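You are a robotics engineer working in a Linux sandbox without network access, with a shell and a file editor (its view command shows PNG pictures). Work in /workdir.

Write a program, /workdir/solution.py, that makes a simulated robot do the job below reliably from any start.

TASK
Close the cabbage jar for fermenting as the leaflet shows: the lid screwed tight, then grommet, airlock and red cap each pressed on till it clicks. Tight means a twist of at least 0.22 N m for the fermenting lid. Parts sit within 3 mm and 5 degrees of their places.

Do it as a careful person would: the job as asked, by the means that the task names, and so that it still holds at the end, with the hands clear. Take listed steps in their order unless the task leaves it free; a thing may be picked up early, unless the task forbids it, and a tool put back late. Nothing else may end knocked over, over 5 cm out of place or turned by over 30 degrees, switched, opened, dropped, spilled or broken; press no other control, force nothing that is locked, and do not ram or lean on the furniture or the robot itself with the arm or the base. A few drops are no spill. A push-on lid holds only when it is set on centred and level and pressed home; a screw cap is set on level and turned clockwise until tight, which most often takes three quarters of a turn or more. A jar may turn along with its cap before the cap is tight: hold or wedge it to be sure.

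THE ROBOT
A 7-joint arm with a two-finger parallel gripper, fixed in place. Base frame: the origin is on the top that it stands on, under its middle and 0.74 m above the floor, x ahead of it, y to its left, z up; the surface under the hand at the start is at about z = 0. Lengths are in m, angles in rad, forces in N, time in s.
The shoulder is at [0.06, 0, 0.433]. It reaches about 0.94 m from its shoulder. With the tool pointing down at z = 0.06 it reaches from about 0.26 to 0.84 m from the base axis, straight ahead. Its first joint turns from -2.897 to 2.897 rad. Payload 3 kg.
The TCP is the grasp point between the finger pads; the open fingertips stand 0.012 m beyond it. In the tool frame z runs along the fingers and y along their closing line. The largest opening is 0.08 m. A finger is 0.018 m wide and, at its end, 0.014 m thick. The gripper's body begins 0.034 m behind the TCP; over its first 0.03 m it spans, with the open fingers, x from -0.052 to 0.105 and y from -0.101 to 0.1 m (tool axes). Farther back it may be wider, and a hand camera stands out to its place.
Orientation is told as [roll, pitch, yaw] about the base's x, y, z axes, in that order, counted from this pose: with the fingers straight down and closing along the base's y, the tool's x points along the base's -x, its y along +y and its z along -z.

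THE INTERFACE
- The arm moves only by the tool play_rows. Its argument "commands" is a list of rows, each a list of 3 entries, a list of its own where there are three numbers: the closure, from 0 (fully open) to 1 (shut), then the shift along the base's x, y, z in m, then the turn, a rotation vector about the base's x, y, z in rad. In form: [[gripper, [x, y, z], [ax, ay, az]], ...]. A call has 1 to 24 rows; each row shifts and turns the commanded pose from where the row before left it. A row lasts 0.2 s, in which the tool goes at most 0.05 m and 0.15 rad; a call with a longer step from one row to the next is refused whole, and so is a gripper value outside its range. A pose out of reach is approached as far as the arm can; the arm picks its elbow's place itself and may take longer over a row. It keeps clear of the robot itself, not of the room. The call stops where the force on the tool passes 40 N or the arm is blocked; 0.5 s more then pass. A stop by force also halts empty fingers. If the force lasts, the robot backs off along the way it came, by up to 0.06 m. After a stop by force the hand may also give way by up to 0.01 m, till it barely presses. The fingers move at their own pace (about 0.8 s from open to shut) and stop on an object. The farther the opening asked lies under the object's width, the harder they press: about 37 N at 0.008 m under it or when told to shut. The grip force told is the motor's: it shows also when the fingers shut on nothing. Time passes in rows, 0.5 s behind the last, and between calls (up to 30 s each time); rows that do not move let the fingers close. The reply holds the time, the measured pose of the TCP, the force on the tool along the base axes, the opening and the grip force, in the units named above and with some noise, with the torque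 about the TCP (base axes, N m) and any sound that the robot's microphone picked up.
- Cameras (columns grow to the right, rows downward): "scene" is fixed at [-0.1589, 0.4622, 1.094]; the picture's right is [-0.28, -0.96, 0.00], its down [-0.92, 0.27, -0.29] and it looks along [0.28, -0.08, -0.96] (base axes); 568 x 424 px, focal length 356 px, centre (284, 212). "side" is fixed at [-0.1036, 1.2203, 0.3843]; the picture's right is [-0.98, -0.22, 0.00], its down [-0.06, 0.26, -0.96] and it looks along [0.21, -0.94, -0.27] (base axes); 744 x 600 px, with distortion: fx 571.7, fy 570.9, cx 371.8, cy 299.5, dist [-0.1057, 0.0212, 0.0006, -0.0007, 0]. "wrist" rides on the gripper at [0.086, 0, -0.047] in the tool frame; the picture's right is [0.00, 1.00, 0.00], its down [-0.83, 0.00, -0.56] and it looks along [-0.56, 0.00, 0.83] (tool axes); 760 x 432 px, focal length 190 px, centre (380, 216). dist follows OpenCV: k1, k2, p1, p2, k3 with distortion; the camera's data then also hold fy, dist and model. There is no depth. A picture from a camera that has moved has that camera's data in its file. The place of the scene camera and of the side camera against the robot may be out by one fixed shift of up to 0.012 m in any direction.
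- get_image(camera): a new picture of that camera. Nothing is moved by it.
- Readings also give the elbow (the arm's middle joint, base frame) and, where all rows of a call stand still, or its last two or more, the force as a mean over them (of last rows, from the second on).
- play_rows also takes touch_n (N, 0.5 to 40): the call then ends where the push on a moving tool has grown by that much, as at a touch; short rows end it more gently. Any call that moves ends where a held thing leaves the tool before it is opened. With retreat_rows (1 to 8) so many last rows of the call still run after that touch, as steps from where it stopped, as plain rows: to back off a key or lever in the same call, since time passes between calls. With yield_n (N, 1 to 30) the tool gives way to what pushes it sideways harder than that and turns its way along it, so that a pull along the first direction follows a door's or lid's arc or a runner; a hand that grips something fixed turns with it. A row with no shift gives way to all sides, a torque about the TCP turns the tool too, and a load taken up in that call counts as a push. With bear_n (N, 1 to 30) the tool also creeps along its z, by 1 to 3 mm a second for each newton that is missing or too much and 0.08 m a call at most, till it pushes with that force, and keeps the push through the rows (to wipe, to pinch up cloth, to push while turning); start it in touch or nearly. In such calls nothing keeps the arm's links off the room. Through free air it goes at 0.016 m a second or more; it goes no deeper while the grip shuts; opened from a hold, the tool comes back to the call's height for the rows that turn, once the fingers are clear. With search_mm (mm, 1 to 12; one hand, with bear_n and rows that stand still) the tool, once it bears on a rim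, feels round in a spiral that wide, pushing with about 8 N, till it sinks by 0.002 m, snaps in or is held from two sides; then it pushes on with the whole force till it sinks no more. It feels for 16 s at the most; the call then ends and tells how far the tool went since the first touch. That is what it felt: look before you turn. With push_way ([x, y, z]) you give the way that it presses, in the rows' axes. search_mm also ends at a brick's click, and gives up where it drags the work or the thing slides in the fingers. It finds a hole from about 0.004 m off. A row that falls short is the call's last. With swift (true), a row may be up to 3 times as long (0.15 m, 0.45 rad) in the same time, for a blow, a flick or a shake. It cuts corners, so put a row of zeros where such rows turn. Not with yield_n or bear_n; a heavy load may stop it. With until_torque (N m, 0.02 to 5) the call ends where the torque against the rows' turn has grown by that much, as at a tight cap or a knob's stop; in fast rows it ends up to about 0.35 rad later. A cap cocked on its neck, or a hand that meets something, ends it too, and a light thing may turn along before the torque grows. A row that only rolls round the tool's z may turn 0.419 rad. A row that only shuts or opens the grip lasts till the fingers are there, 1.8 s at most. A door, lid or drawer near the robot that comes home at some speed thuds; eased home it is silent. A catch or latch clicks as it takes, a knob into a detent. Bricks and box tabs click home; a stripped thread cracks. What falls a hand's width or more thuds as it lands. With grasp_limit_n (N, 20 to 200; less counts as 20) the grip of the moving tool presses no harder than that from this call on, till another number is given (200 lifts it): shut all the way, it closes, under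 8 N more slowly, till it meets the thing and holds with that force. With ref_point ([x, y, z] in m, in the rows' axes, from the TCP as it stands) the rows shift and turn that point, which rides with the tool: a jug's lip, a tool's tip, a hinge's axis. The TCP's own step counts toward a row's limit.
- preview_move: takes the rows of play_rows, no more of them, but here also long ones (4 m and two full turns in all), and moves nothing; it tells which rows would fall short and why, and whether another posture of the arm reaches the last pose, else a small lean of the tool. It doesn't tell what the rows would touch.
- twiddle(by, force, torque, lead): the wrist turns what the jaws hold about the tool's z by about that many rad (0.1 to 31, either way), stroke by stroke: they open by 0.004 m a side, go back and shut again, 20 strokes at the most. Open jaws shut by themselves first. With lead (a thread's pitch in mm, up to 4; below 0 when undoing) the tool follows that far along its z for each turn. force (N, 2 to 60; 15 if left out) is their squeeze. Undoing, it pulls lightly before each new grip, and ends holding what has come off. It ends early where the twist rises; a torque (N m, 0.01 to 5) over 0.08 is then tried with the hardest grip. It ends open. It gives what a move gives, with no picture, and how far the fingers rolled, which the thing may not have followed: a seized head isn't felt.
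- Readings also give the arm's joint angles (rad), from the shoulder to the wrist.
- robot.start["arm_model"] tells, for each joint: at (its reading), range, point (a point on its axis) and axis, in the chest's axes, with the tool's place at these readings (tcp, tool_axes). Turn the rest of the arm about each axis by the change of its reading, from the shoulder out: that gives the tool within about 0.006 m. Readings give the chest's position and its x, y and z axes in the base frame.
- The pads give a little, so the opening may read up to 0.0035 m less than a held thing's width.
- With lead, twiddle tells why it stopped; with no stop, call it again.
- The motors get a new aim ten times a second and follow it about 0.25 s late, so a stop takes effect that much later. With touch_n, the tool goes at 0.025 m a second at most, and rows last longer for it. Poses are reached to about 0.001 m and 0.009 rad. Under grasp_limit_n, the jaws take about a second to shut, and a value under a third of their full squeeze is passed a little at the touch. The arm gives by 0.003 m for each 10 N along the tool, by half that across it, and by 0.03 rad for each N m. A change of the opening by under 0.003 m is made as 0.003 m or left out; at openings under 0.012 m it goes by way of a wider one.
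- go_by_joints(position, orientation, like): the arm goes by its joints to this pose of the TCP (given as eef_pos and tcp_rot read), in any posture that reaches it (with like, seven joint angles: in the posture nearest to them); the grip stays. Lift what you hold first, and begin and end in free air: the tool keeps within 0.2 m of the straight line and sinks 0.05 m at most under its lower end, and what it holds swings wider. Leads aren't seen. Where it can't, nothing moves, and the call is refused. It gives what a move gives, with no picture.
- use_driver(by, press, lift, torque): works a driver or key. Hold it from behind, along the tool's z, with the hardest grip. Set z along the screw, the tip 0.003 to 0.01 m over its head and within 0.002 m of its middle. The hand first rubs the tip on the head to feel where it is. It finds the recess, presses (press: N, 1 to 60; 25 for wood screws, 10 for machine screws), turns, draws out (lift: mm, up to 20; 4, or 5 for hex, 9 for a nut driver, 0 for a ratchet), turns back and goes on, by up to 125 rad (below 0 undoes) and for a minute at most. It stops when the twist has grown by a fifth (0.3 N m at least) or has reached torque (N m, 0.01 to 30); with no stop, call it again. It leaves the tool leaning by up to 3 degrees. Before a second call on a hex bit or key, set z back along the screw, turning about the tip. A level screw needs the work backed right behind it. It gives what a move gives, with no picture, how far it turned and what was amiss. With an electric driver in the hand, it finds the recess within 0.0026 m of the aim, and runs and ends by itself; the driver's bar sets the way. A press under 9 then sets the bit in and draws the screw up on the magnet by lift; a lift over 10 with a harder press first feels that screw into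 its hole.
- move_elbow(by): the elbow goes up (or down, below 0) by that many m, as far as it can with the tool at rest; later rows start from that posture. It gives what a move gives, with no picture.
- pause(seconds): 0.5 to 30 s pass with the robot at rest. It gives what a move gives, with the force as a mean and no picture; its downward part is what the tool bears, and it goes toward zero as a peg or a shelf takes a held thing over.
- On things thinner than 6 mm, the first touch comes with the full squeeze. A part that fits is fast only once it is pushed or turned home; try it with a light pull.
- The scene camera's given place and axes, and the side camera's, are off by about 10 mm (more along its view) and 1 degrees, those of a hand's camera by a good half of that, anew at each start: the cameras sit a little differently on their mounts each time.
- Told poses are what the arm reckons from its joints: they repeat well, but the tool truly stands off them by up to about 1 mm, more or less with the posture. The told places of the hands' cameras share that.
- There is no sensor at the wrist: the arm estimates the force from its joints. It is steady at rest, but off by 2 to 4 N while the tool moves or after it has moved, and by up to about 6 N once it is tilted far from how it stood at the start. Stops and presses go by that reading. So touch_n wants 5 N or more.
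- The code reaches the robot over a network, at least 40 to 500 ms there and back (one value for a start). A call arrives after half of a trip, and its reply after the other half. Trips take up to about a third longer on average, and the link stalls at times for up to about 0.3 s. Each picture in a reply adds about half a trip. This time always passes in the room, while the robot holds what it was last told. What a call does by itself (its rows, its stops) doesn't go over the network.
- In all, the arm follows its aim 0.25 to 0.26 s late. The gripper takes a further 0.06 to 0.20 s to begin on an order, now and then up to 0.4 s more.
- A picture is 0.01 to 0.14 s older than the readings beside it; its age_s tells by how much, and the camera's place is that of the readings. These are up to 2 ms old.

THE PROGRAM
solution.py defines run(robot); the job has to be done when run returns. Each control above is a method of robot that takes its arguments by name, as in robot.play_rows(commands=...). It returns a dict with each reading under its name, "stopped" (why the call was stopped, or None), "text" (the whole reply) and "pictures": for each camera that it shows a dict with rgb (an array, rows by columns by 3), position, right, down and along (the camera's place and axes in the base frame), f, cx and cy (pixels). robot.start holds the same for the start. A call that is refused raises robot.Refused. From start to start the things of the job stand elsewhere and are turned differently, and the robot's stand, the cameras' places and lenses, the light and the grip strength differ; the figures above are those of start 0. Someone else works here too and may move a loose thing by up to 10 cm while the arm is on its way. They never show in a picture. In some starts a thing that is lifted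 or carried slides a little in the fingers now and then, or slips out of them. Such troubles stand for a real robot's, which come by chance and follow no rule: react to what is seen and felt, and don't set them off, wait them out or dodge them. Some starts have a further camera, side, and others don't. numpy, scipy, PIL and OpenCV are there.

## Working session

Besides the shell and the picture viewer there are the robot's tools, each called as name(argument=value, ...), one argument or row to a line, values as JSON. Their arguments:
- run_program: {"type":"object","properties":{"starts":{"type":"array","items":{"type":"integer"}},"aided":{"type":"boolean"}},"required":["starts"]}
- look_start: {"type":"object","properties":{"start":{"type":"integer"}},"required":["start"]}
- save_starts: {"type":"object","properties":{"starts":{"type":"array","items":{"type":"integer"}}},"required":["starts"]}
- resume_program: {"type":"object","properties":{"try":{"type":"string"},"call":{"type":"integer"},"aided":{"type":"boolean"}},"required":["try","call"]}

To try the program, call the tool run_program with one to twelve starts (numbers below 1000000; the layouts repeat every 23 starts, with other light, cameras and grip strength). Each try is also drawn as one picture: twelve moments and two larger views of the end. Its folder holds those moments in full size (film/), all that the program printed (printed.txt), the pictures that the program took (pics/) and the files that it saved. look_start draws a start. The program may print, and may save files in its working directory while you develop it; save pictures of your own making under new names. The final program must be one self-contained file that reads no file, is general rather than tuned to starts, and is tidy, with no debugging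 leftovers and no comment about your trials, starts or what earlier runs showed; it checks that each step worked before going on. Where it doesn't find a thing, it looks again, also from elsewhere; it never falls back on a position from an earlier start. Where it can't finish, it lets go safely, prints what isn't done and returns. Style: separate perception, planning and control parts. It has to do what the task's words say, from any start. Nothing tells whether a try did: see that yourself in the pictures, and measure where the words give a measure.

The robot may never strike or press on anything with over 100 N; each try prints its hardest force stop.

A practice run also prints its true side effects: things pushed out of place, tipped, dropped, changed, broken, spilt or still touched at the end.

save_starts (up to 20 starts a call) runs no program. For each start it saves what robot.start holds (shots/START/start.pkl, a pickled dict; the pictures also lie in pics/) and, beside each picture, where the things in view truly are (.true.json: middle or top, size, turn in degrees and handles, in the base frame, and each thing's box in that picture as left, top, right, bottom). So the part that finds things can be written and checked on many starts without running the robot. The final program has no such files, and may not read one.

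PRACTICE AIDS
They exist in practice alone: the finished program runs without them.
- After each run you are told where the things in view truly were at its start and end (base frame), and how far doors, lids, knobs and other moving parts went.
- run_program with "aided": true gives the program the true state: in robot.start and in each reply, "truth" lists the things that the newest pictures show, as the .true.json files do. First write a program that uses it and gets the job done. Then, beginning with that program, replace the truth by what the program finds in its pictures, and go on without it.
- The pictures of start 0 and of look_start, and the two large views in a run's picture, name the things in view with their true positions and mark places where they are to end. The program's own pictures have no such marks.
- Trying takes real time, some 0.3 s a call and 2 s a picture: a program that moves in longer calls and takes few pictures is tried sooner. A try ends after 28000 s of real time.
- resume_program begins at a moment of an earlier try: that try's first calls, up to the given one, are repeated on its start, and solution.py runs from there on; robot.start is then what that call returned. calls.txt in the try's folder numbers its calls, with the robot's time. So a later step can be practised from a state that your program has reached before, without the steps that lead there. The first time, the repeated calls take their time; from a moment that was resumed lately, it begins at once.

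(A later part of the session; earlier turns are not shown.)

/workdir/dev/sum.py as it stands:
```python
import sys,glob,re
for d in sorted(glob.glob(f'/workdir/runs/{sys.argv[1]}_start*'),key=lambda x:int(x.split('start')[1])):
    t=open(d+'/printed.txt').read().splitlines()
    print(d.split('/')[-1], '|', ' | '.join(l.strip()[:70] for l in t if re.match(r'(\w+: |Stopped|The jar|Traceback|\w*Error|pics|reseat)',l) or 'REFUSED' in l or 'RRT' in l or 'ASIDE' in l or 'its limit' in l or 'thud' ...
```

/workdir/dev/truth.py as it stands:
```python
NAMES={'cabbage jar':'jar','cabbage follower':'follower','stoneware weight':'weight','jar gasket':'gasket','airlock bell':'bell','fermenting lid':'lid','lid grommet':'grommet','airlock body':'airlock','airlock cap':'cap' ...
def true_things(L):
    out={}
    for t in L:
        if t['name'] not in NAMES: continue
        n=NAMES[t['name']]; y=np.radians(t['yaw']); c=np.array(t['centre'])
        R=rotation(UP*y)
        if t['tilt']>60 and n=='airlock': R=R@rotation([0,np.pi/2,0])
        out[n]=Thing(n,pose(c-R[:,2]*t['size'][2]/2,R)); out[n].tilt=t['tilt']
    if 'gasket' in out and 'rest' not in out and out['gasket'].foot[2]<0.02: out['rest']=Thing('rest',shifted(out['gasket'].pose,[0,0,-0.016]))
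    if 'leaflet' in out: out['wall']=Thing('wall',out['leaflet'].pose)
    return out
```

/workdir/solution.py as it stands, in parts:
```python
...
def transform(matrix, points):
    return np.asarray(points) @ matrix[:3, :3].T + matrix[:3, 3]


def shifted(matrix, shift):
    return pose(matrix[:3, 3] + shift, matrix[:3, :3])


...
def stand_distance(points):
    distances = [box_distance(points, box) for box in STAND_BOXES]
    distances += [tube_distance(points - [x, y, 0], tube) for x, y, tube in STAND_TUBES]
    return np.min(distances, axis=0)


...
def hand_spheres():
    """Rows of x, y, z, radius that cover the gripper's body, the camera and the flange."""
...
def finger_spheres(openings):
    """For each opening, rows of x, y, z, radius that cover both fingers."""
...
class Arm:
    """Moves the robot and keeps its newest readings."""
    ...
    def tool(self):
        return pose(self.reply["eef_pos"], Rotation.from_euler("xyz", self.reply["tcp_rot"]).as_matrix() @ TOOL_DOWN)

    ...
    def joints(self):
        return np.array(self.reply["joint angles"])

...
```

```bash
cd /workdir; python3 dev/sum.py 074; grep -n "bell" runs/074_start202/printed.txt | head -5; awk '/^take bell/{f=1} f' runs/074_start202/printed.txt | cut -c1-200 | head -120; grep -n "40\.\|its limit" runs/074_start202/printed.txt | cut -c1-220 | head
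```

```text
074_start200 | HEARD thud, thud t 746.1 [0.3019, -0.4086, 0.2606] [-1.8, -0.4, -1.2] | airlock: it has slipped out of the fingers | The jar is closed. | pics 94 calls 513
074_start202 | stop t 528.5 [0.3525, -0.0898, 0.1926] [-1.4, -0.5, 1.6] stopped in ro | bell: it is not in the hand | bell: the hand does not get there | bell: the hand does not get there | bell: the hand does not get there | bell: the hand does not get there | bell: the hand does not get there | bell: the hand does not get there | bell: the hand does not get there | Stopped: the bell did not get to its place. Not done: bell, cap. | pics 98 calls 549
074_start208 | The jar is closed. | pics 68 calls 428
074_start209 | grommet: it has slipped out of the fingers | The jar is closed. | pics 86 calls 516
99:take bell t 626.5 [ 0.3519 -0.0897  0.2834]
100:  pic 48 fit bell 1 conf 0.76 moved [3.1 0.2 0. ] err [ 1.4  0.1 -0.5] tilt 0/0 w 0.0410
101:bell: it is not in the hand
102:recover bell t 665.1 [ 0.0285 -0.2213  0.0406]
103:find_again bell t 669.3 [ 0.0283 -0.2209  0.0911]
take bell t 626.5 [ 0.3519 -0.0897  0.2834]
  pic 48 fit bell 1 conf 0.76 moved [3.1 0.2 0. ] err [ 1.4  0.1 -0.5] tilt 0/0 w 0.0410
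bell: it is not in the hand
recover bell t 665.1 [ 0.0285 -0.2213  0.0406]
find_again bell t 669.3 [ 0.0283 -0.2209  0.0911]
  pic 52 fallen bell (array([ 0.03 , -0.145,  0.018]), 'err [ 0.1  0.  -0.5] tilt 0/0')
  pic 55 fallen bell (array([ 0.032, -0.146,  0.018]), 'err [ 1.6 -0.5 -0.5] tilt 0/0')
  pic 54 rim 0.00
  right way err [ 1.6 -0.5 -0.5] tilt 0/0
take bell t 711.2 [ 0.0731 -0.3521  0.0778]
  pic 56 fit bell 1 conf 0.86 moved [-0.2  0.6  0. ] err [ 1.4  0.1 -0.5] tilt 0/0 w 0.0410
bell: the hand does not get there
recover bell t 730.3 [ 0.0306 -0.1488  0.1091]
find_again bell t 734.4 [ 0.0307 -0.1487  0.1582]
  pic 59 fallen bell (array([ 0.03 , -0.145,  0.018]), 'err [-0.2  0.  -0.5] tilt 0/0')
  pic 62 fallen bell (array([ 0.031, -0.145,  0.018]), 'err [ 1.5  0.  -0.5] tilt 0/0')
  pic 61 rim 0.00
  right way err [ 1.5  0.  -0.5] tilt 0/0
take bell t 769.0 [ 0.0727 -0.3523  0.0778]
  pic 63 fit bell 1 conf 0.79 moved [-0.3  0.5  0. ] err [ 1.2  0.5 -0.5] tilt 0/0 w 0.0410
bell: the hand does not get there
recover bell t 786.2 [ 0.0308 -0.1489  0.1097]
find_again bell t 790.3 [ 0.0307 -0.1489  0.1593]
  pic 66 fallen bell (array([ 0.03 , -0.145,  0.018]), 'err [-0.1  0.1 -0.5] tilt 0/0')
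  pic 69 fallen bell (array([ 0.032, -0.146,  0.018]), 'err [ 1.6 -0.6 -0.5] tilt 0/0')
  pic 68 rim 0.00
  right way err [ 1.6 -0.6 -0.5] tilt 0/0
take bell t 829.7 [ 0.0728 -0.3528  0.0781]
  pic 70 fit bell 1 conf 0.73 moved [-0.3  0.3  0. ] err [ 1.3 -0.3 -0.5] tilt 0/0 w 0.0410
bell: the hand does not get there
recover bell t 848.6 [ 0.0308 -0.1501  0.103 ]
find_again bell t 852.8 [ 0.0304 -0.1496  0.1532]
  pic 73 fallen bell (array([ 0.03 , -0.145,  0.018]), 'err [-0.1  0.2 -0.5] tilt 0/0')
  pic 76 fallen bell (array([ 0.031, -0.145,  0.018]), 'err [ 1.3 -0.3 -0.5] tilt 0/0')
  pic 75 rim 0.00
  right way err [ 1.3 -0.3 -0.5] tilt 0/0
take bell t 898.9 [ 0.0732 -0.3528  0.0778]
  pic 77 fit bell 1 conf 0.80 moved [-0.2  0.8  0. ] err [ 1.2  0.4 -0.5] tilt 0/0 w 0.0410
bell: the hand does not get there
recover bell t 916.3 [ 0.0299 -0.1493  0.1093]
find_again bell t 920.4 [ 0.0301 -0.1491  0.1592]
  pic 80 fallen bell (array([ 0.03 , -0.145,  0.018]), 'err [-0.1 -0.1 -0.5] tilt 0/0')
  pic 83 fallen bell (array([ 0.032, -0.145,  0.018]), 'err [ 1.5 -0.3 -0.5] tilt 0/0')
  pic 82 rim 0.00
  right way err [ 1.5 -0.3 -0.5] tilt 0/0
take bell t 956.0 [ 0.0728 -0.3528  0.0778]
  pic 84 fit bell 1 conf 0.77 moved [-0.3  0.2  0. ] err [ 1.2 -0.2 -0.5] tilt 0/0 w 0.0410
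bell: the hand does not get there
recover bell t 972.9 [ 0.0309 -0.1499  0.1088]
find_again bell t 976.8 [ 0.0303 -0.1495  0.159 ]
  pic 87 fallen bell (array([ 0.03 , -0.145,  0.018]), 'err [-0.2 -0.1 -0.5] tilt 0/0')
  pic 90 fallen bell (array([ 0.032, -0.145,  0.018]), 'err [ 1.5 -0.3 -0.5] tilt 0/0')
  pic 89 rim 0.00
  right way err [ 1.5 -0.3 -0.5] tilt 0/0
take bell t 1014.1 [ 0.0725 -0.3529  0.0782]
  pic 91 fit bell 1 conf 0.73 moved [-0.6  0.1  0. ] err [ 0.9 -0.2 -0.5] tilt 0/0 w 0.0410
bell: the hand does not get there
recover bell t 1033.0 [ 0.0295 -0.1492  0.1096]
find_again bell t 1037.1 [ 0.0294 -0.1496  0.1586]
  pic 94 fallen bell (array([ 0.03 , -0.145,  0.018]), 'err [-0.2 -0.1 -0.5] tilt 0/0')
  pic 97 fallen bell (array([ 0.031, -0.145,  0.018]), 'err [ 1.4 -0.3 -0.5] tilt 0/0')
  pic 96 rim 0.00
  right way err [ 1.4 -0.3 -0.5] tilt 0/0
take bell t 1073.1 [ 0.0728 -0.3525  0.0773]
  pic 98 fit bell 1 conf 0.79 moved [-0.1  0.3  0. ] err [ 1.3  0.  -0.5] tilt 0/0 w 0.0410
bell: the hand does not get there
Stopped: the bell did not get to its place. Not done: bell, cap.
withdraw t 1089.9 [ 0.0305 -0.1494  0.1088]
pics 98 calls 549
                                                                                                                                                                                                        
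65:press_home lid t 440.8 [ 0.3519 -0.0899  0.202 ]
66:take grommet t 440.8 [ 0.3519 -0.0899  0.202 ]
81:   stop t 528.5 [0.3525, -0.0898, 0.1926] [-1.4, -0.5, 1.6] stopped in row 3: the force on the tool passed its limit at 40 N (the 
```

View /workdir/runs/074_start202/film.png

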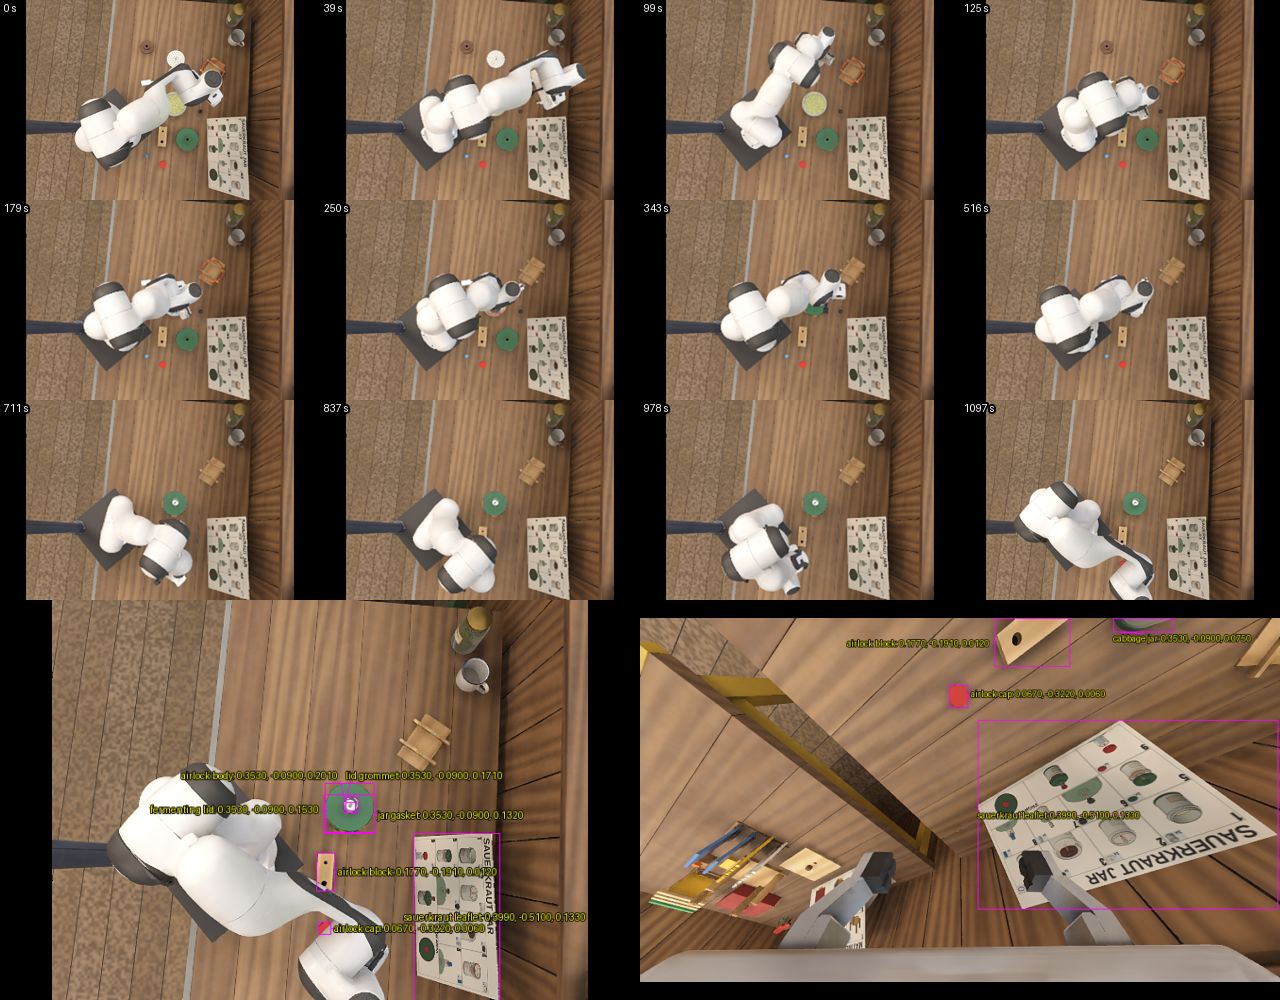

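```bash
cd /workdir; sed -n 66,104p runs/074_start202/printed.txt | cut -c1-330; grep -n "" runs/074_start202/calls.txt | awk -F'[ :]+' '{print}' | sed -n '1,3p'; grep -nE " 7(0[0-9]|1[0-9]|2[0-9]|3[0-5])\.[0-9]" runs/074_start202/calls.txt | cut -c1-200
```

```text
take grommet t 440.8 [ 0.3519 -0.0899  0.202 ]
  pic 36 fit grommet 1 conf 0.69 moved [2.4 1.7 0. ] err [ 0.1  1.3 -0.1] tilt 0/0 w 0.0450
  pic 37 fit grommet 1 conf 0.64 moved [ 0.7 -0.6  0. ] err [ 1.8  0.8 -0.2] tilt 0/0 w 0.0190
set_on_jar grommet t 472.2 [ 0.4606 -0.2264  0.0936]
  pic 38 fit grommet 1 conf 0.50 moved [0.2 0.2 0.5] err [ 0.8 -0.6 -0.3] tilt 1/1 w 0.0190
  pic 38 stack lid conf [0.54] moved [-0.   0.6  0. ] err [-1.4  0.2 -0.4] tilt 0/0
  pic 39 fit grommet 1 conf 0.65 moved [ 0.6 -0.6  0.4] err [ 1.4 -0.7 -0.5] tilt 1/0 w 0.0227
  pic 39 stack lid conf [0.52] moved [ 0.3 -0.2  0. ] err [-1.1 -0.1 -0.4] tilt 0/0
   stop t 489.0 [0.354, -0.0902, 0.1864] [0.9, -2.6, 1.7] stopped in row 6: the force on the tool changed by as much as was aske
let_go t 489.0 [ 0.354  -0.0902  0.1864]
inspect grommet t 492.3 [ 0.3516 -0.0898  0.2161]
  pic 41 fit grommet 1 conf 0.71 moved [-0.5 -0.6 -1.9] err [-1.6 -0.6 -2. ] tilt 1/0 w 0.0798
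press_home grommet t 509.6 [ 0.4038 -0.1032  0.2405]
   stop t 524.5 [0.3526, -0.0897, 0.1936] [-0.6, 0.5, 1.1] stopped in row 7: the force on the tool changed by as much as was aske
   HEARD snap t 528.5 [0.3525, -0.0898, 0.1926] [-1.4, -0.5, 1.6]
   stop t 528.5 [0.3525, -0.0898, 0.1926] [-1.4, -0.5, 1.6] stopped in row 3: the force on the tool passed its limit at 40 N (the 
   press 0.0(-1,+1,2) 1.0(-1,+0,6) catches 1
take airlock t 531.2 [ 0.3528 -0.0901  0.2241]
  pic 42 fit airlock 2 conf 0.56 moved [0.1 0.6 0. ] err [-1.4 -0.1 -0.2] tilt 90/90 w 0.0558
  pic 43 fit airlock 1 conf 0.56 moved [ 1.  -1.2  0. ] err [ 0.6 -0.3 -1.2] tilt 90/90 w 0.0350
set_on_jar airlock t 557.2 [0.3016 0.1414 0.0902]
  pic 44 fit airlock 1 conf 0.72 moved [-0.2  0.   1.6] err [-2.1  0.9  0.4] tilt 1/1 w 0.0350
  pic 44 stack lid+grommet conf [nan nan] moved [0. 0. 0.] err [-1.1 -0.1 -0.4] tilt 0/0
  pic 45 fit airlock 1 conf 0.73 moved [-0.3  0.3 -1.1] err [-2.3  1.2 -0.9] tilt 2/1 w 0.0350
  pic 45 stack lid+grommet conf [nan nan] moved [0. 0. 0.] err [-1.1 -0.1 -0.4] tilt 0/0
   stop t 577.2 [0.3552, -0.0907, 0.2304] [-3.5, 2.4, 3.1] stopped in row 7: the force on the tool changed by as much as was aske
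let_go t 577.2 [ 0.3552 -0.0907  0.2304]
inspect airlock t 580.7 [ 0.3554 -0.0914  0.2698]
  pic 47 fit airlock 1 conf 0.75 moved [-1.1 -1.  -1.1] err [-1.2 -1.1 -1.1] tilt 0/0 w 0.0800
press_home airlock t 592.7 [ 0.3516 -0.09    0.301 ]
   stop t 608.2 [0.3522, -0.0898, 0.2539] [-0.6, -0.1, 2.3] stopped in row 9: the force on the tool changed by as much as was aske
   HEARD snap t 621.9 [0.3523, -0.0901, 0.2524] [-1.0, 0.3, 16.1]
   press 0.0(-1,-0,2) 0.1(-1,-0,5) 0.1(-1,-1,7) 0.1(-0,-1,7) 0.2(-1,-0,10) 0.3(-0,+1,12) 0.3(-2,-1,14) 0.5(-1,-1,14) 0.6(-1,-0,16) 1.5(-1,+0,16) 1.5(-1,-2,8) 0.3(+1,-1,1) catches 2
take bell t 626.5 [ 0.3519 -0.0897  0.2834]
  pic 48 fit bell 1 conf 0.76 moved [3.1 0.2 0. ] err [ 1.4  0.1 -0.5] tilt 0/0 w 0.0410
bell: it is not in the hand
recover bell t 665.1 [ 0.0285 -0.2213  0.0406]
find_again bell t 669.3 [ 0.0283 -0.2209  0.0911]
  pic 52 fallen bell (array([ 0.03 , -0.145,  0.018]), 'err [ 0.1  0.  -0.5] tilt 0/0')
1:1 2.3 s go_by_joints
2:2 4.5 s go_by_joints
3:3 5.7 s play_rows
378:378 701.8 s go_by_joints
379:379 702.8 s go_by_joints
380:380 704.0 s play_rows
381:381 704.2 s get_image
382:382 705.5 s go_by_joints
383:383 707.3 s go_by_joints
384:384 709.2 s go_by_joints
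385:385 710.1 s go_by_joints
386:386 711.2 s play_rows
387:387 711.5 s get_image
388:388 716.9 s play_rows
389:389 717.9 s go_by_joints
390:390 719.8 s go_by_joints
391:391 721.7 s go_by_joints
392:392 722.8 s play_rows
393:393 723.1 s get_image
394:394 724.2 s play_rows
395:395 725.2 s play_rows
396:396 726.3 s play_rows
397:397 727.4 s play_rows
398:398 728.4 s play_rows
399:399 729.4 s play_rows
400:400 730.3 s play_rows
401:401 731.4 s play_rows
402:402 734.4 s play_rows
403:403 735.8 s play_rows
```

```bash
cd /workdir; cat > /tmp/probe.py <<'EOF'
def run(robot):
    arm=Arm(robot)
    print(arm.tool.round(3), arm.joints.round(2), arm.opening)
    for d in ([0,0.004,0],[0,0,-0.07],[0,0.004,-0.07]):
        r=robot.preview_move(commands=[[arm.closure,d,[0,0,0]]])
        print(d, r.get('text'))
    for i in range(2):
        r=robot.play_rows(commands=[[float(arm.closure),[0,0.004,0],[0,0,0]]]); print(r['text'][:600])
    print(' '*1900+'.')
EOF
cat src/*.py dev/truth.py /tmp/probe.py > solution.py
```

```text
(no output)
```

resume_program(
  try="074_start202",
  call=393,
  aided=true,
)

```text
start 202: the program ran to its end; ended at 727 s after 5 calls; force stops 1, the hardest at 40 N; side effects: none; picture: runs/075_start202/film.png
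truly, at the start (base frame, m): cabbage jar middle [0.353, -0.09, 0.075], turned 144.0 degrees; cabbage follower middle [0.565, 0.129, 0.023], turned -103.0 degrees; stoneware weight middle [0.473, 0.311, 0.014], turned -81.0 degrees; jar gasket middle [0.691, -0.084, 0.018], turned -166.0 degrees; airlock bell middle [0.028, -0.218, 0.018], turned -110.0 degrees; fermenting lid middle [0.281, -0.303, 0.019], turned 110.0 degrees; lid grommet middle [0.459, -0.227, 0.009], turned 1.0 degrees; airlock body middle [0.326, 0.128, 0.018], turned 148.0 degrees; airlock cap middle [0.067, -0.322, 0.006], turned -3.0 degrees; gasket rest middle [0.691, -0.084, 0.008], turned -166.0 degrees; airlock block middle [0.177, -0.191, 0.012], turned -135.0 degrees
truly, at the end (base frame, m): cabbage jar middle [0.353, -0.09, 0.075], turned 143.0 degrees; cabbage follower middle [0.352, -0.091, 0.115], turned -135.0 degrees; stoneware weight middle [0.353, -0.092, 0.111], turned -143.0 degrees; jar gasket middle [0.353, -0.09, 0.132], turned 91.0 degrees; airlock bell middle [0.03, -0.145, 0.018], turned -116.0 degrees; fermenting lid middle [0.353, -0.09, 0.153], turned -41.0 degrees; lid grommet middle [0.353, -0.09, 0.171], turned 2.0 degrees; airlock body middle [0.353, -0.09, 0.201], turned -22.0 degrees; airlock cap middle [0.067, -0.322, 0.006], turned -3.0 degrees; airlock block middle [0.177, -0.191, 0.012], turned -135.0 degrees
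ck: 727.2
eef_pos: [0.0305, -0.1458, 0.111]
tcp_rot: [-0.003, 0.787, -1.81]
contact_force: [-0.7, -1.6, -0.3]
wrist_torque: [-0.13, -0.2, -0.23]
gripper_width: 0.041
finger_force: 0.0
joint angles: [-0.794, 0.485, -0.733, 2.859, 0.628, 0.857, -0.438]
elbow: [0.1619, -0.182, 0.684]
out of reach, approached as far as the arm can: row 1 (row 1: the arm would meet the robot's body; short by 0.004 m and 0.0 rad)
joints allow a turn about the tool's z of: [2.793, -2.618]
chest position: [0.0001, 0.0002, 0.433]
chest axes: [[1.0, 0.0, 0.0], [0.0, 1.0, 0.0], [0.0, 0.0, 1.0]]
stops so far: 1, the ha
                                                                                                                                                                                                                                                                                                                                                                                                                                                                                                                                                                                                                                                                                                                                                                                                                                                                                                                                                                                                                                                                                                                                                                                                                                                                                                                                                                                                                                                                                                                                                                                                                                                                                                                                                                                                                                                                          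                                                                                                  .
```

save_starts(
  starts=[202],
)

```text
shots/202: start.pkl, pics/000_scene.true.json, pics/000_wrist.true.json, pics/000_side.true.json
```

```bash
cd /workdir; cut -c1-400 runs/075_start202/printed.txt | head -80
```

```text
[[ 0.168  0.972  0.162  0.031]
 [ 0.688 -0.233  0.687 -0.15 ]
 [ 0.706 -0.004 -0.708  0.111]
 [ 0.     0.     0.     1.   ]] [-1.79  0.31  0.01  2.88  0.02  0.73  0.01] 0.041
[0, 0.004, 0] every row is in reach
[0, 0, -0.07] would fall short: row 1 (row 1: the arm would meet the robot's body; short by 0.069 m and 0.0 rad; another posture of the arm reaches the last pose)
[0, 0.004, -0.07] would fall short: row 1 (row 1: the arm would meet the robot's body; short by 0.069 m and 0.0 rad; another posture of the arm reaches the last pose)
clock: 726.3
eef_pos: [0.0305, -0.1458, 0.1111]
tcp_rot: [-0.002, 0.787, -1.81]
contact_force: [-0.6, -1.6, -0.3]
wrist_torque: [-0.13, -0.19, -0.22]
gripper_width: 0.041
finger_force: 0.1
joint angles: [-0.792, 0.485, -0.735, 2.859, 0.628, 0.857, -0.44]
elbow: [0.1619, -0.182, 0.684]
joints allow a turn about the tool's z of: [2.793, -2.618]
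chest position: [0.0001, 0.0002, 0.433]
chest axes: [[1.0, 0.0, 0.0], [0.0, 1.0, 0.0], [0.0, 0.0, 1.0]]
stops so far: 1, the hardest at 40 N
clock: 727.2
eef_pos: [0.0305, -0.1458, 0.111]
tcp_rot: [-0.003, 0.787, -1.81]
contact_force: [-0.7, -1.6, -0.3]
wrist_torque: [-0.13, -0.2, -0.23]
gripper_width: 0.041
finger_force: 0.0
joint angles: [-0.794, 0.485, -0.733, 2.859, 0.628, 0.857, -0.438]
elbow: [0.1619, -0.182, 0.684]
out of reach, approached as far as the arm can: row 1 (row 1: the arm would meet the robot's body; short by 0.004 m and 0.0 rad)
joints allow a turn about the tool's z of: [2.793, -2.618]
chest position: [0.0001, 0.0002, 0.433]
chest axes: [[1.0, 0.0, 0.0], [0.0, 1.0, 0.0], [0.0, 0.0, 1.0]]
stops so far: 1, the ha
                                                                                                                                                                                                                                                                                                                                                                                                                
```

```bash
cd /workdir; cat > /tmp/probe.py <<'EOF'
import re
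def run(robot):
    arm=Arm(robot); T0=arm.tool
    def pv(*ds):
        r=robot.preview_move(commands=[[float(arm.closure),[float(x) for x in d],[0,0,0]] for d in ds]); return r.get('text')
    for z in (0.20,0.16,0.14,0.12,0.11,0.10,0.09,0.08,0.07,0.06,0.05,0.04,0.03):
        dz=z-T0[2,3]
        t=pv([0,-0.06,0],[0,0,dz],[0,0.16,0])
        m=re.findall(r'row (\d): ([^;]*); short by ([\d.]+)',t)
        if m and m[0][0]=='3':
            T=shifted(T0,[0,0.10-float(m[0][2]),dz]); f=finger_spheres(0.041)[0]; b=hand_spheres()
            print(z,m[0][1],'y %.3f'%T[1,3],'fingers %.4f body %.4f'%((stand_distance(transform(T,f[:,:3]))-f[:,3]).min(),(stand_distance(transform(T,b[:,:3]))-b[:,3]).min()))
        else: print(z,t)
    print(' '*1900+'.')
EOF
cat src/*.py dev/truth.py /tmp/probe.py > solution.py
```

```text
(no output)
```

resume_program(
  try="074_start202",
  call=393,
  aided=true,
)

```text
start 202: the program ran to its end; ended at 727 s after 13 calls; force stops 0; side effects: none; picture: runs/077_start202/film.png
truly, at the start (base frame, m): cabbage jar middle [0.353, -0.09, 0.075], turned 144.0 degrees; cabbage follower middle [0.565, 0.129, 0.023], turned -103.0 degrees; stoneware weight middle [0.473, 0.311, 0.014], turned -81.0 degrees; jar gasket middle [0.691, -0.084, 0.018], turned -166.0 degrees; airlock bell middle [0.028, -0.218, 0.018], turned -110.0 degrees; fermenting lid middle [0.281, -0.303, 0.019], turned 110.0 degrees; lid grommet middle [0.459, -0.227, 0.009], turned 1.0 degrees; airlock body middle [0.326, 0.128, 0.018], turned 148.0 degrees; airlock cap middle [0.067, -0.322, 0.006], turned -3.0 degrees; gasket rest middle [0.691, -0.084, 0.008], turned -166.0 degrees; airlock block middle [0.177, -0.191, 0.012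], turned -135.0 degrees
truly, at the end (base frame, m): cabbage jar middle [0.353, -0.09, 0.075], turned 143.0 degrees; cabbage follower middle [0.352, -0.091, 0.115], turned -135.0 degrees; stoneware weight middle [0.353, -0.092, 0.111], turned -143.0 degrees; jar gasket middle [0.353, -0.09, 0.132], turned 91.0 degrees; airlock bell middle [0.03, -0.145, 0.018], turned -116.0 degrees; fermenting lid middle [0.353, -0.09, 0.153], turned -41.0 degrees; lid grommet middle [0.353, -0.09, 0.171], turned 2.0 degrees; airlock body middle [0.353, -0.09, 0.201], turned -22.0 degrees; airlock cap middle [0.067, -0.322, 0.006], turned -3.0 degrees; airlock block middle [0.177, -0.191, 0.012], turned -135.0 degrees
et the robot's body y -0.155 fingers 0.0133 body 0.0192
0.09 the arm would meet the robot's body y -0.155 fingers 0.0133 body 0.0165
0.08 the arm would meet the robot's body y -0.155 fingers 0.0133 body 0.0161
0.07 the arm would meet the robot's body y -0.153 fingers 0.0113 body 0.0141
0.06 the arm would meet the robot's body y -0.143 fingers 0.0013 body 0.0041
0.05 the arm would meet the robot's body y -0.140 fingers -0.0017 body 0.0011
0.04 the arm would meet the robot's body y -0.140 fingers -0.0017 body 0.0011
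0.03 the arm would meet the robot's body y -0.139 fingers -0.0027 body 0.0001
                                                                                                                                                                                                                                                                                                                                                                                                                                                                                                                                                                                                                                                                                                                                                                                                                                                                                                                                                                                                                                                                                                                                                                                                                                                                                                                                                                                                                                                                                                                                                                                                                                                                                                                                                                                                                                                                                                                                                                            .
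```

```bash
cd /workdir; cut -c1-300 runs/076_start202/printed.txt | head -40
```

```text
cut: runs/076_start202/printed.txt: No such file or directory
```

```bash
cd /workdir; ls runs | tail -4; cut -c1-300 runs/077_start202/printed.txt | head -14
```

```text
074_start208
074_start209
075_start202
077_start202
0.2 joint 4 at its end (1 is at the shoulder) y -0.125 fingers 0.0113 body 0.0087
0.16 joint 4 at its end (1 is at the shoulder) y -0.116 fingers -0.0007 body -0.0000
0.14 the arm would meet the robot's body y -0.118 fingers 0.0013 body 0.0019
0.12 the arm would meet the robot's body y -0.120 fingers 0.0033 body 0.0039
0.11 the arm would meet the robot's body y -0.150 fingers 0.0113 body 0.0201
0.1 the arm would meet the robot's body y -0.155 fingers 0.0133 body 0.0192
0.09 the arm would meet the robot's body y -0.155 fingers 0.0133 body 0.0165
0.08 the arm would meet the robot's body y -0.155 fingers 0.0133 body 0.0161
0.07 the arm would meet the robot's body y -0.153 fingers 0.0113 body 0.0141
0.06 the arm would meet the robot's body y -0.143 fingers 0.0013 body 0.0041
0.05 the arm would meet the robot's body y -0.140 fingers -0.0017 body 0.0011
0.04 the arm would meet the robot's body y -0.140 fingers -0.0017 body 0.0011
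0.03 the arm would meet the robot's body y -0.139 fingers -0.0027 body 0.0001
                                                                                                                                                                                                                                                                                                            
```

```bash
cd /workdir; grep -n "STAND_\|stand_distance\|\.rise\|PICK_RISE" src/*.py; cat src/b4_scene.py
```

```text
src/a_world.py:25:STAND_BOXES = [((-0.195, -0.120, 0.07), (0.146, 0.220, 0.10)), ((-0.095, -0.095, 0.10), (0.10, 0.095, 0.19))]
src/a_world.py:26:STAND_TUBES = [(0, 0, (0, 0.12, 0, 0.07)), (0.06, 0, (0, 0.075, 0.1, 0.38)), (-0.16, 0.19, (0, 0.045, 0.1, 1.3))]
src/a_world.py:113:def stand_distance(points):
src/a_world.py:114:    distances = [box_distance(points, box) for box in STAND_BOXES]
src/a_world.py:115:    distances += [tube_distance(points - [x, y, 0], tube) for x, y, tube in STAND_TUBES]
src/b2_find.py:73:    hulls = [hull_of(other) for other in others] + [box_corners(box) for box in STAND_BOXES]
src/b2_find.py:86:    best *= (np.hypot(grid.x, grid.y) < FARTHEST) & (stand_distance(grid.points(0.05)) > 0.01)
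src/b3_fit.py:42:    distances = [stand_distance(rays)] + [thing_distance(rays, replace(thing, doubt=0)) for thing in things]
src/c_plan.py:48:        return shifted(self.tool, UP * self.rise)
src/c_plan.py:73:        return np.min([stand_distance(points)] + [thing_distance(points, thing) for thing in things], axis=0)
src/c_plan.py:107:                tools = np.array([shifted(move.tool, UP * share * move.rise) for move in moves])
src/c_tasks.py:30:PICK_RISE = 0.07
src/c_tasks.py:161:    direct = planner.rank(moves_with(onward_costs(planner, thing), thing.pose, PICK_RISE), [thing.name])
src/c_tasks.py:164:    moves = moves_with(fetching_holds(thing), thing.pose, PICK_RISE, NARROW_SPARE)
src/c_tasks.py:176:        return np.array([shifted(tool, aside + UP * rise) for rise in np.linspace(0.025, PICK_RISE, 7)])
src/c_tasks.py:207:        moves = [Move(place @ hold.tool, min(hold.width + NARROW_SPARE, 0.08), PICK_RISE) for place in places]
src/c_tasks.py:210:            regrips = planner.supposing(there).rank(moves_with(onward, there.pose, PICK_RISE), [thing.name])
src/e_job.py:181:        self.arm.settle(shifted(goal, UP * PICK_RISE), within=0.001)
src/e_job.py:226:        self.let_go(move.rise)
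src/e_job.py:242:        self.arm.settle(self.aim(name, HANDLING[name].let_go + move.rise), within=0.001)
src/e_job.py:250:        self.let_go(move.rise)
src/e_job.py:378:        self.let_go(move.rise)
src/e_job.py:476:                self.let_go(PICK_RISE)
WHOLE_TABLE = Grid((0.4, 0), 0.95, 0.004)


def stances_of(name):
    """The ways in which a thing may rest on the table: lists of poses, each with its freedom."""
    if name in BOXES:
        angles = np.radians(np.arange(0, 360 if name == "leaflet" else 180, 5))
        return [([pose(axes=rotation(UP * angle)) for angle in angles], SLIDING_AND_TURNING)]
    on_side = [lying(name, angle) for angle in np.radians(np.arange(0, 360, 10))], SLIDING_AND_TURNING
    standing = [pose()], SLIDING
    return {"airlock": [on_side, ([pose(UP * BLOCK_HOLE_FLOOR)], LEANING)],
            "gasket": [([pose(UP * REST_HEIGHT)], SLIDING), standing]}.get(name, [standing])


def freedom_at_rest(thing):
    steepness = abs(thing.axis[2])
    return SLIDING if steepness > 0.9999 else SLIDING_AND_TURNING if steepness < 0.01 else LEANING / 2


def freedom_in_hand(tool, load):
    """A held part may sink between the pads and swing about their closing line; the gasket may also droop.

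    The outlines of cap and bell tell too little of a small swing to measure it.
    """
    across, closing, along = tool[:3, :3].T
    turns = [0.06 * closing] * (load.name not in HOLLOW) + [0.1 * across] * (load.name == "gasket")
    rows = [np.r_[shift, 0, 0, 0] for shift in (0.001 * across, 0.0006 * closing, 0.002 * along, 0.004 * UP)]
    return np.array(rows + [np.r_[np.cross(turn, load.middle - tool[:3, 3]), turn] for turn in turns])


def as_gripped(load, tool, opening):
    """A held part as it looks: jaws on its flange make the rubber grommet narrower along their closing line."""
    closing = unit(tool[:3, 1] @ load.pose[:3, :3] * (1, 1, 0))
    narrowing = max(1 - opening / 0.0235, 0) if load.name == "grommet" and tool[:3, 2] @ load.axis < 0 else 0
    return replace(load, squash=np.eye(3) - narrowing * np.outer(closing, closing))


def squared_up(load, tool):
    """A gripped part as the closing pads leave it: if it lay askew to them, they turn it on the table."""
    if not 0.1 < abs(load.axis @ tool[:3, 1]) < 0.8:
        return load
    closing = unit(tool[:3, 1] * (1, 1, 0))
    return turned_about(load, tool[:3, 3], turn_onto(load.axis, load.axis - closing * (load.axis @ closing)))


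def rivals_in_hand(tool, load):
    """Poses into which a held part may have swung or slid."""
    across, closing, _ = tool[:3, :3].T
    turns = [angle * closing for angle in (-0.4, -0.2, 0.2, 0.4)]
    slides = [-0.009 * UP]
    if load.name == "gasket":
        turns += [angle * across for angle in (-0.5, -0.35, -0.2, 0.2, 0.35, 0.5)]
    elif not stands_upright(load):
        slides += [way * load.axis for way in (-0.018, -0.009, 0.009, 0.018)]
    return ([turned_about(load, tool[:3, 3], rotation(turn)) for turn in turns]
            + [replace(load, pose=shifted(load.pose, slide)) for slide in slides])


def end_for_end(thing):
    """A round part turned over, with its top section where that was."""
    _, _, bottom, top = TUBES[thing.name][-1]
    return replace(thing, pose=thing.pose @ pose(UP * (bottom + top), rotation([0, np.pi, 0])))


def rivals_of(thing):
    """Starting poses for a fit: the given one, and those that are easily taken for it."""
    if thing.name == "jar":
        return [thing] + [replace(thing, pose=shifted(thing.pose, step)) for step in circle(0.01, 0, 6)]
    if thing.name == "airlock" and tilt_of(thing.pose) > 1:
        return [thing, end_for_end(thing)]
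    return [thing]


def facing(view, thing):
    """How squarely a view looks at a round part's top end: 1 from over it, 0 edge on, -1 from under it."""
    return unit(view.eye - transform(thing.pose, UP * length_of(thing.name))) @ thing.axis


def is_measurable(view, thing, others):
    """Whether other things leave enough of a thing in sight; small flat parts must not be seen edge on."""
    edge_on = thing.name in ("grommet", "cap") and abs(facing(view, thing)) < 0.2
    return in_sight(hull_of(thing), view.eye, others).mean() >= 0.5 and not edge_on


def tint_shown(views, thing, others):
    """How much of a round part's tint the views show where each of its sections should be."""
    likenesses, shares = [view.likeness(LOOKS[thing.name][0]) for view in views], []
    for inner, outer, bottom, top in TUBES[thing.name]:
        points, seen = transform(thing.pose, circle((inner + outer) / 2, (bottom + top) / 2, 36)), []
        for view, likeness in zip(views, likenesses):
            pixels = view.project(points)[None]
            keep = (sample(view.beside_gripper, pixels)[0] > 0) & in_sight(points, view.eye, others)
            seen.extend(sample(likeness, pixels)[0][keep])
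        shares.append(np.mean(seen) if seen else 0.5)
    return float(np.mean(shares))


def best_fit(views, starts, freedom, others, reach, favour=0.06):
    """Of several fits the one whose edges and tint agree best, and how well its edges are confirmed.

    The first start is the likeliest, so another has to beat it by the favour.
    """
    fits = []
    for start in starts:
        (thing,), (confirmed,) = fit(views, [start], freedom, others, reach)
        confirmed = float(np.nan_to_num(confirmed))
        tint = tint_shown(views, thing, others) if len(starts) > 1 and thing.name != "jar" else 0
        sunk = max(-hull_of(thing)[:, 2].min() - 0.003, 0)
        fits.append((confirmed + tint - 50 * sunk + favour * (not fits), thing, confirmed))
    return max(fits, key=lambda entry: entry[0])[1:]


def find(views, name, grid, others, stances=None):
    """The likeliest pose of a thing within a grid, or None if nothing there looks like it."""
    others = [other for other in others if other.name != "wall"]
    covers = [other for other in others if (name, other.name) not in STANDS_ON]
    found, reach = [], max(0.006, 3 * grid.step - 0.004)
    least = 0.27 if name == "jar" else 0.35  # glass shows faint edges
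    for poses, freedom in stances or stances_of(name):
        places = locate(views, name, poses, grid, covers, count=3)
        for thing, score in places:
            if score > max(0.15, 0.6 * places[0][1]):
                thing, confirmed = best_fit(views, rivals_of(thing), freedom, others, reach, favour=0)
                found += [(score + confirmed, thing)] * bool(confirmed > least)
    return max(found, key=lambda entry: entry[0])[1] if found else None


def find_near(views, expected, others):
    """A part that is on the jar about where it is expected, perhaps askew or too high, or None."""
    if expected.name == "bell":
        top = expected.foot + UP * length_of("bell")
        if not shows_blue(views, top + UP * 0.022):
            return expected if shows_blue(views, top + UP * 0.002) else None
        expected = nudged(expected, np.r_[UP * 0.028, 0, 0, 0])
    thing, confirmed = best_fit(views, [expected], LEANING / 2, others, 0.005)
    if confirmed < 0.55 or (expected.name == "gasket" and tint_shown(views, thing, others) < 0.6):
        starts = [thing] + [nudged(expected, np.r_[UP * higher, 0, 0, 0]) for higher in (0.008, 0.016)]
        starts += [nudged(expected, np.r_[UP * 0.012, lean]) for lean in circle(0.2, 0, 6)]
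        thing, confirmed = best_fit(views, starts, LEANING * 1.5, others, 0.010)
    tint = tint_shown(views, thing, [])
    return thing if tint > 0.15 and confirmed + 0.2 * tint > 0.38 else None


def unevenness(view, thing):
    """How much the light varies from the middle of a part's top end outward: hardly at all if that end is closed."""
    rings = [circle(share * radius_of(thing.name), length_of(thing.name), 24) for share in np.linspace(0.2, 0.7, 11)]
    light = np.log(sample(view.rgb, view.project(transform(thing.pose, rings))).max(2) + 12)
    return np.median(np.ptp(light, axis=0))


def right_way_round(views, thing):
    """A cap or bell, whose two ends have the same outline, with its closed end as its top."""
    seen = max(thing, end_for_end(thing), key=lambda choice: max(facing(view, choice) for view in views))
    is_open = any(unevenness(view, seen) > 0.13 for view in views if facing(view, seen) > 0.6)
    return end_for_end(seen) if is_open else seen


def landings_of(name):
    """Lists of poses about which a part may have come to rest: on the table, or on top of other things."""
    stances = stances_of(name)[0][0] if name == "airlock" else [pose()]
    landings = [[shifted(stance, UP * lift) for stance in stances] for lift in (0, 0.012, 0.024, 0.036, 0.155, 0.170)]
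    return landings + [[pose(UP * BLOCK_HOLE_FLOOR)]] * (name == "airlock")


def tumbles_of(thing):
    """Starting poses for a fit that cover all the ways in which a part may have landed."""
    if thing.name == "airlock":
        return rivals_of(thing) + [nudged(thing, np.r_[0, 0, 0, turn]) for turn in circle(0.4, 0, 4)]
    tilts = (0.4, 0.8) if radius_of(thing.name) > 0.04 else (0.5, 1.1, 1.6, 2.1, np.pi)
    turns = [turn for tilt in tilts for turn in circle(tilt, 0, 1 + int(7.5 * np.sin(tilt)))]
    return [thing] + [nudged(thing, np.r_[0, 0, 0, turn]) for turn in turns]


def levelled(views, thing, confirmed, others):
    """A fitted part as it would stand or lie flat on the table, unless that suits the views clearly less."""
    axis = max((UP, -UP, unit(thing.axis * (1, 1, 0))), key=lambda axis: axis @ thing.axis)
    flat = nudged(thing, np.r_[0, 0, 0, rotation_vector(turn_onto(thing.axis, axis))])
    height = radius_of(thing.name) if axis[2] == 0 else length_of(thing.name) / 2
    flat = nudged(flat, np.r_[0, 0, height - flat.middle[2], 0, 0, 0])
    (flat,), (flat_confirmed,) = fit(views, [flat], freedom_at_rest(flat), others, 0.004)
    return flat if flat_confirmed > confirmed - 0.08 and abs(height - thing.middle[2]) < 0.005 else thing


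def find_fallen(views, name, grid, others):
    """A part in any pose, on the table or on top of other things, or None."""
    others = [other for other in others if other.name not in (name, "wall")]
    covers = [other for other in others if other.name == "leaflet"]
    places = [place for stances in landings_of(name) for place in locate(views, name, stances, grid, covers, 2)]
    places.sort(key=lambda place: -place[1])
    tried = []
    for rough, score in places:
        alike = [other for other in tried if stands_upright(other) == stands_upright(rough)]
        if score > max(0.15, 0.5 * places[0][1]) and all(distance_aside(rough, other) > 0.03 for other in alike):
            tried.append(rough)
            thing, confirmed = best_fit(views, tumbles_of(rough), TUMBLING, others, 0.008, favour=0.03)
            if confirmed > 0.35 and confirmed + score + tint_shown(views, thing, others) > 1.7:
                return levelled(views, thing, confirmed, others)
    return None


def calibrate(views):
    """Corrects the camera's mount so that all views agree on the plainest parts; tells if they do."""
    (jar, _), = locate(views, "jar", [pose()], WHOLE_TABLE, [])
    located = [locate(views, name, [pose()], WHOLE_TABLE, [jar])[0] for name in ("lid", "follower", "cap", "bell")]
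    marks = [thing for thing, score in located if score > 0.3]
    for reach in (0.012, 0.003) if marks else ():
        marks, confirmed = fit(views, marks, SLIDING, [jar], reach, camera_freedom=MOUNT_FREEDOM)
    return bool(marks) and (confirmed > 0.45).sum() >= 2


def sketch_table(views):
    """Rough places of the plainest things, enough to know where to look and what to keep clear of."""
    things = {}
    for name in ("leaflet", "jar", "lid", "follower", "cap", "gasket"):
        (thing, score), = locate(views, name, stances_of(name)[0][0], Grid((0.4, 0), 0.95, 0.008), [])
        if score > 0.25:
            things[name] = replace(thing, doubt=0.02)
    if "leaflet" in things:
        things["wall"] = Thing("wall", things["leaflet"].pose)
    return things


def read_table(views):
    """Everything that the views show of the job, by name."""
    things = {}
    for name in LOOKS:
        if name == "leaflet":
            grid = Grid((0.4, 0), 0.95, 0.01)
        elif name == "rest" and "gasket" in things:
            grid = Grid(things["gasket"].foot, 0.11, 0.004)
        else:
            grid = WHOLE_TABLE
        thing = find(views, name, grid, things.values())
        if thing:
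            things[name] = thing
    if "leaflet" in things:
        things["wall"] = Thing("wall", things["leaflet"].pose)
    return things
```

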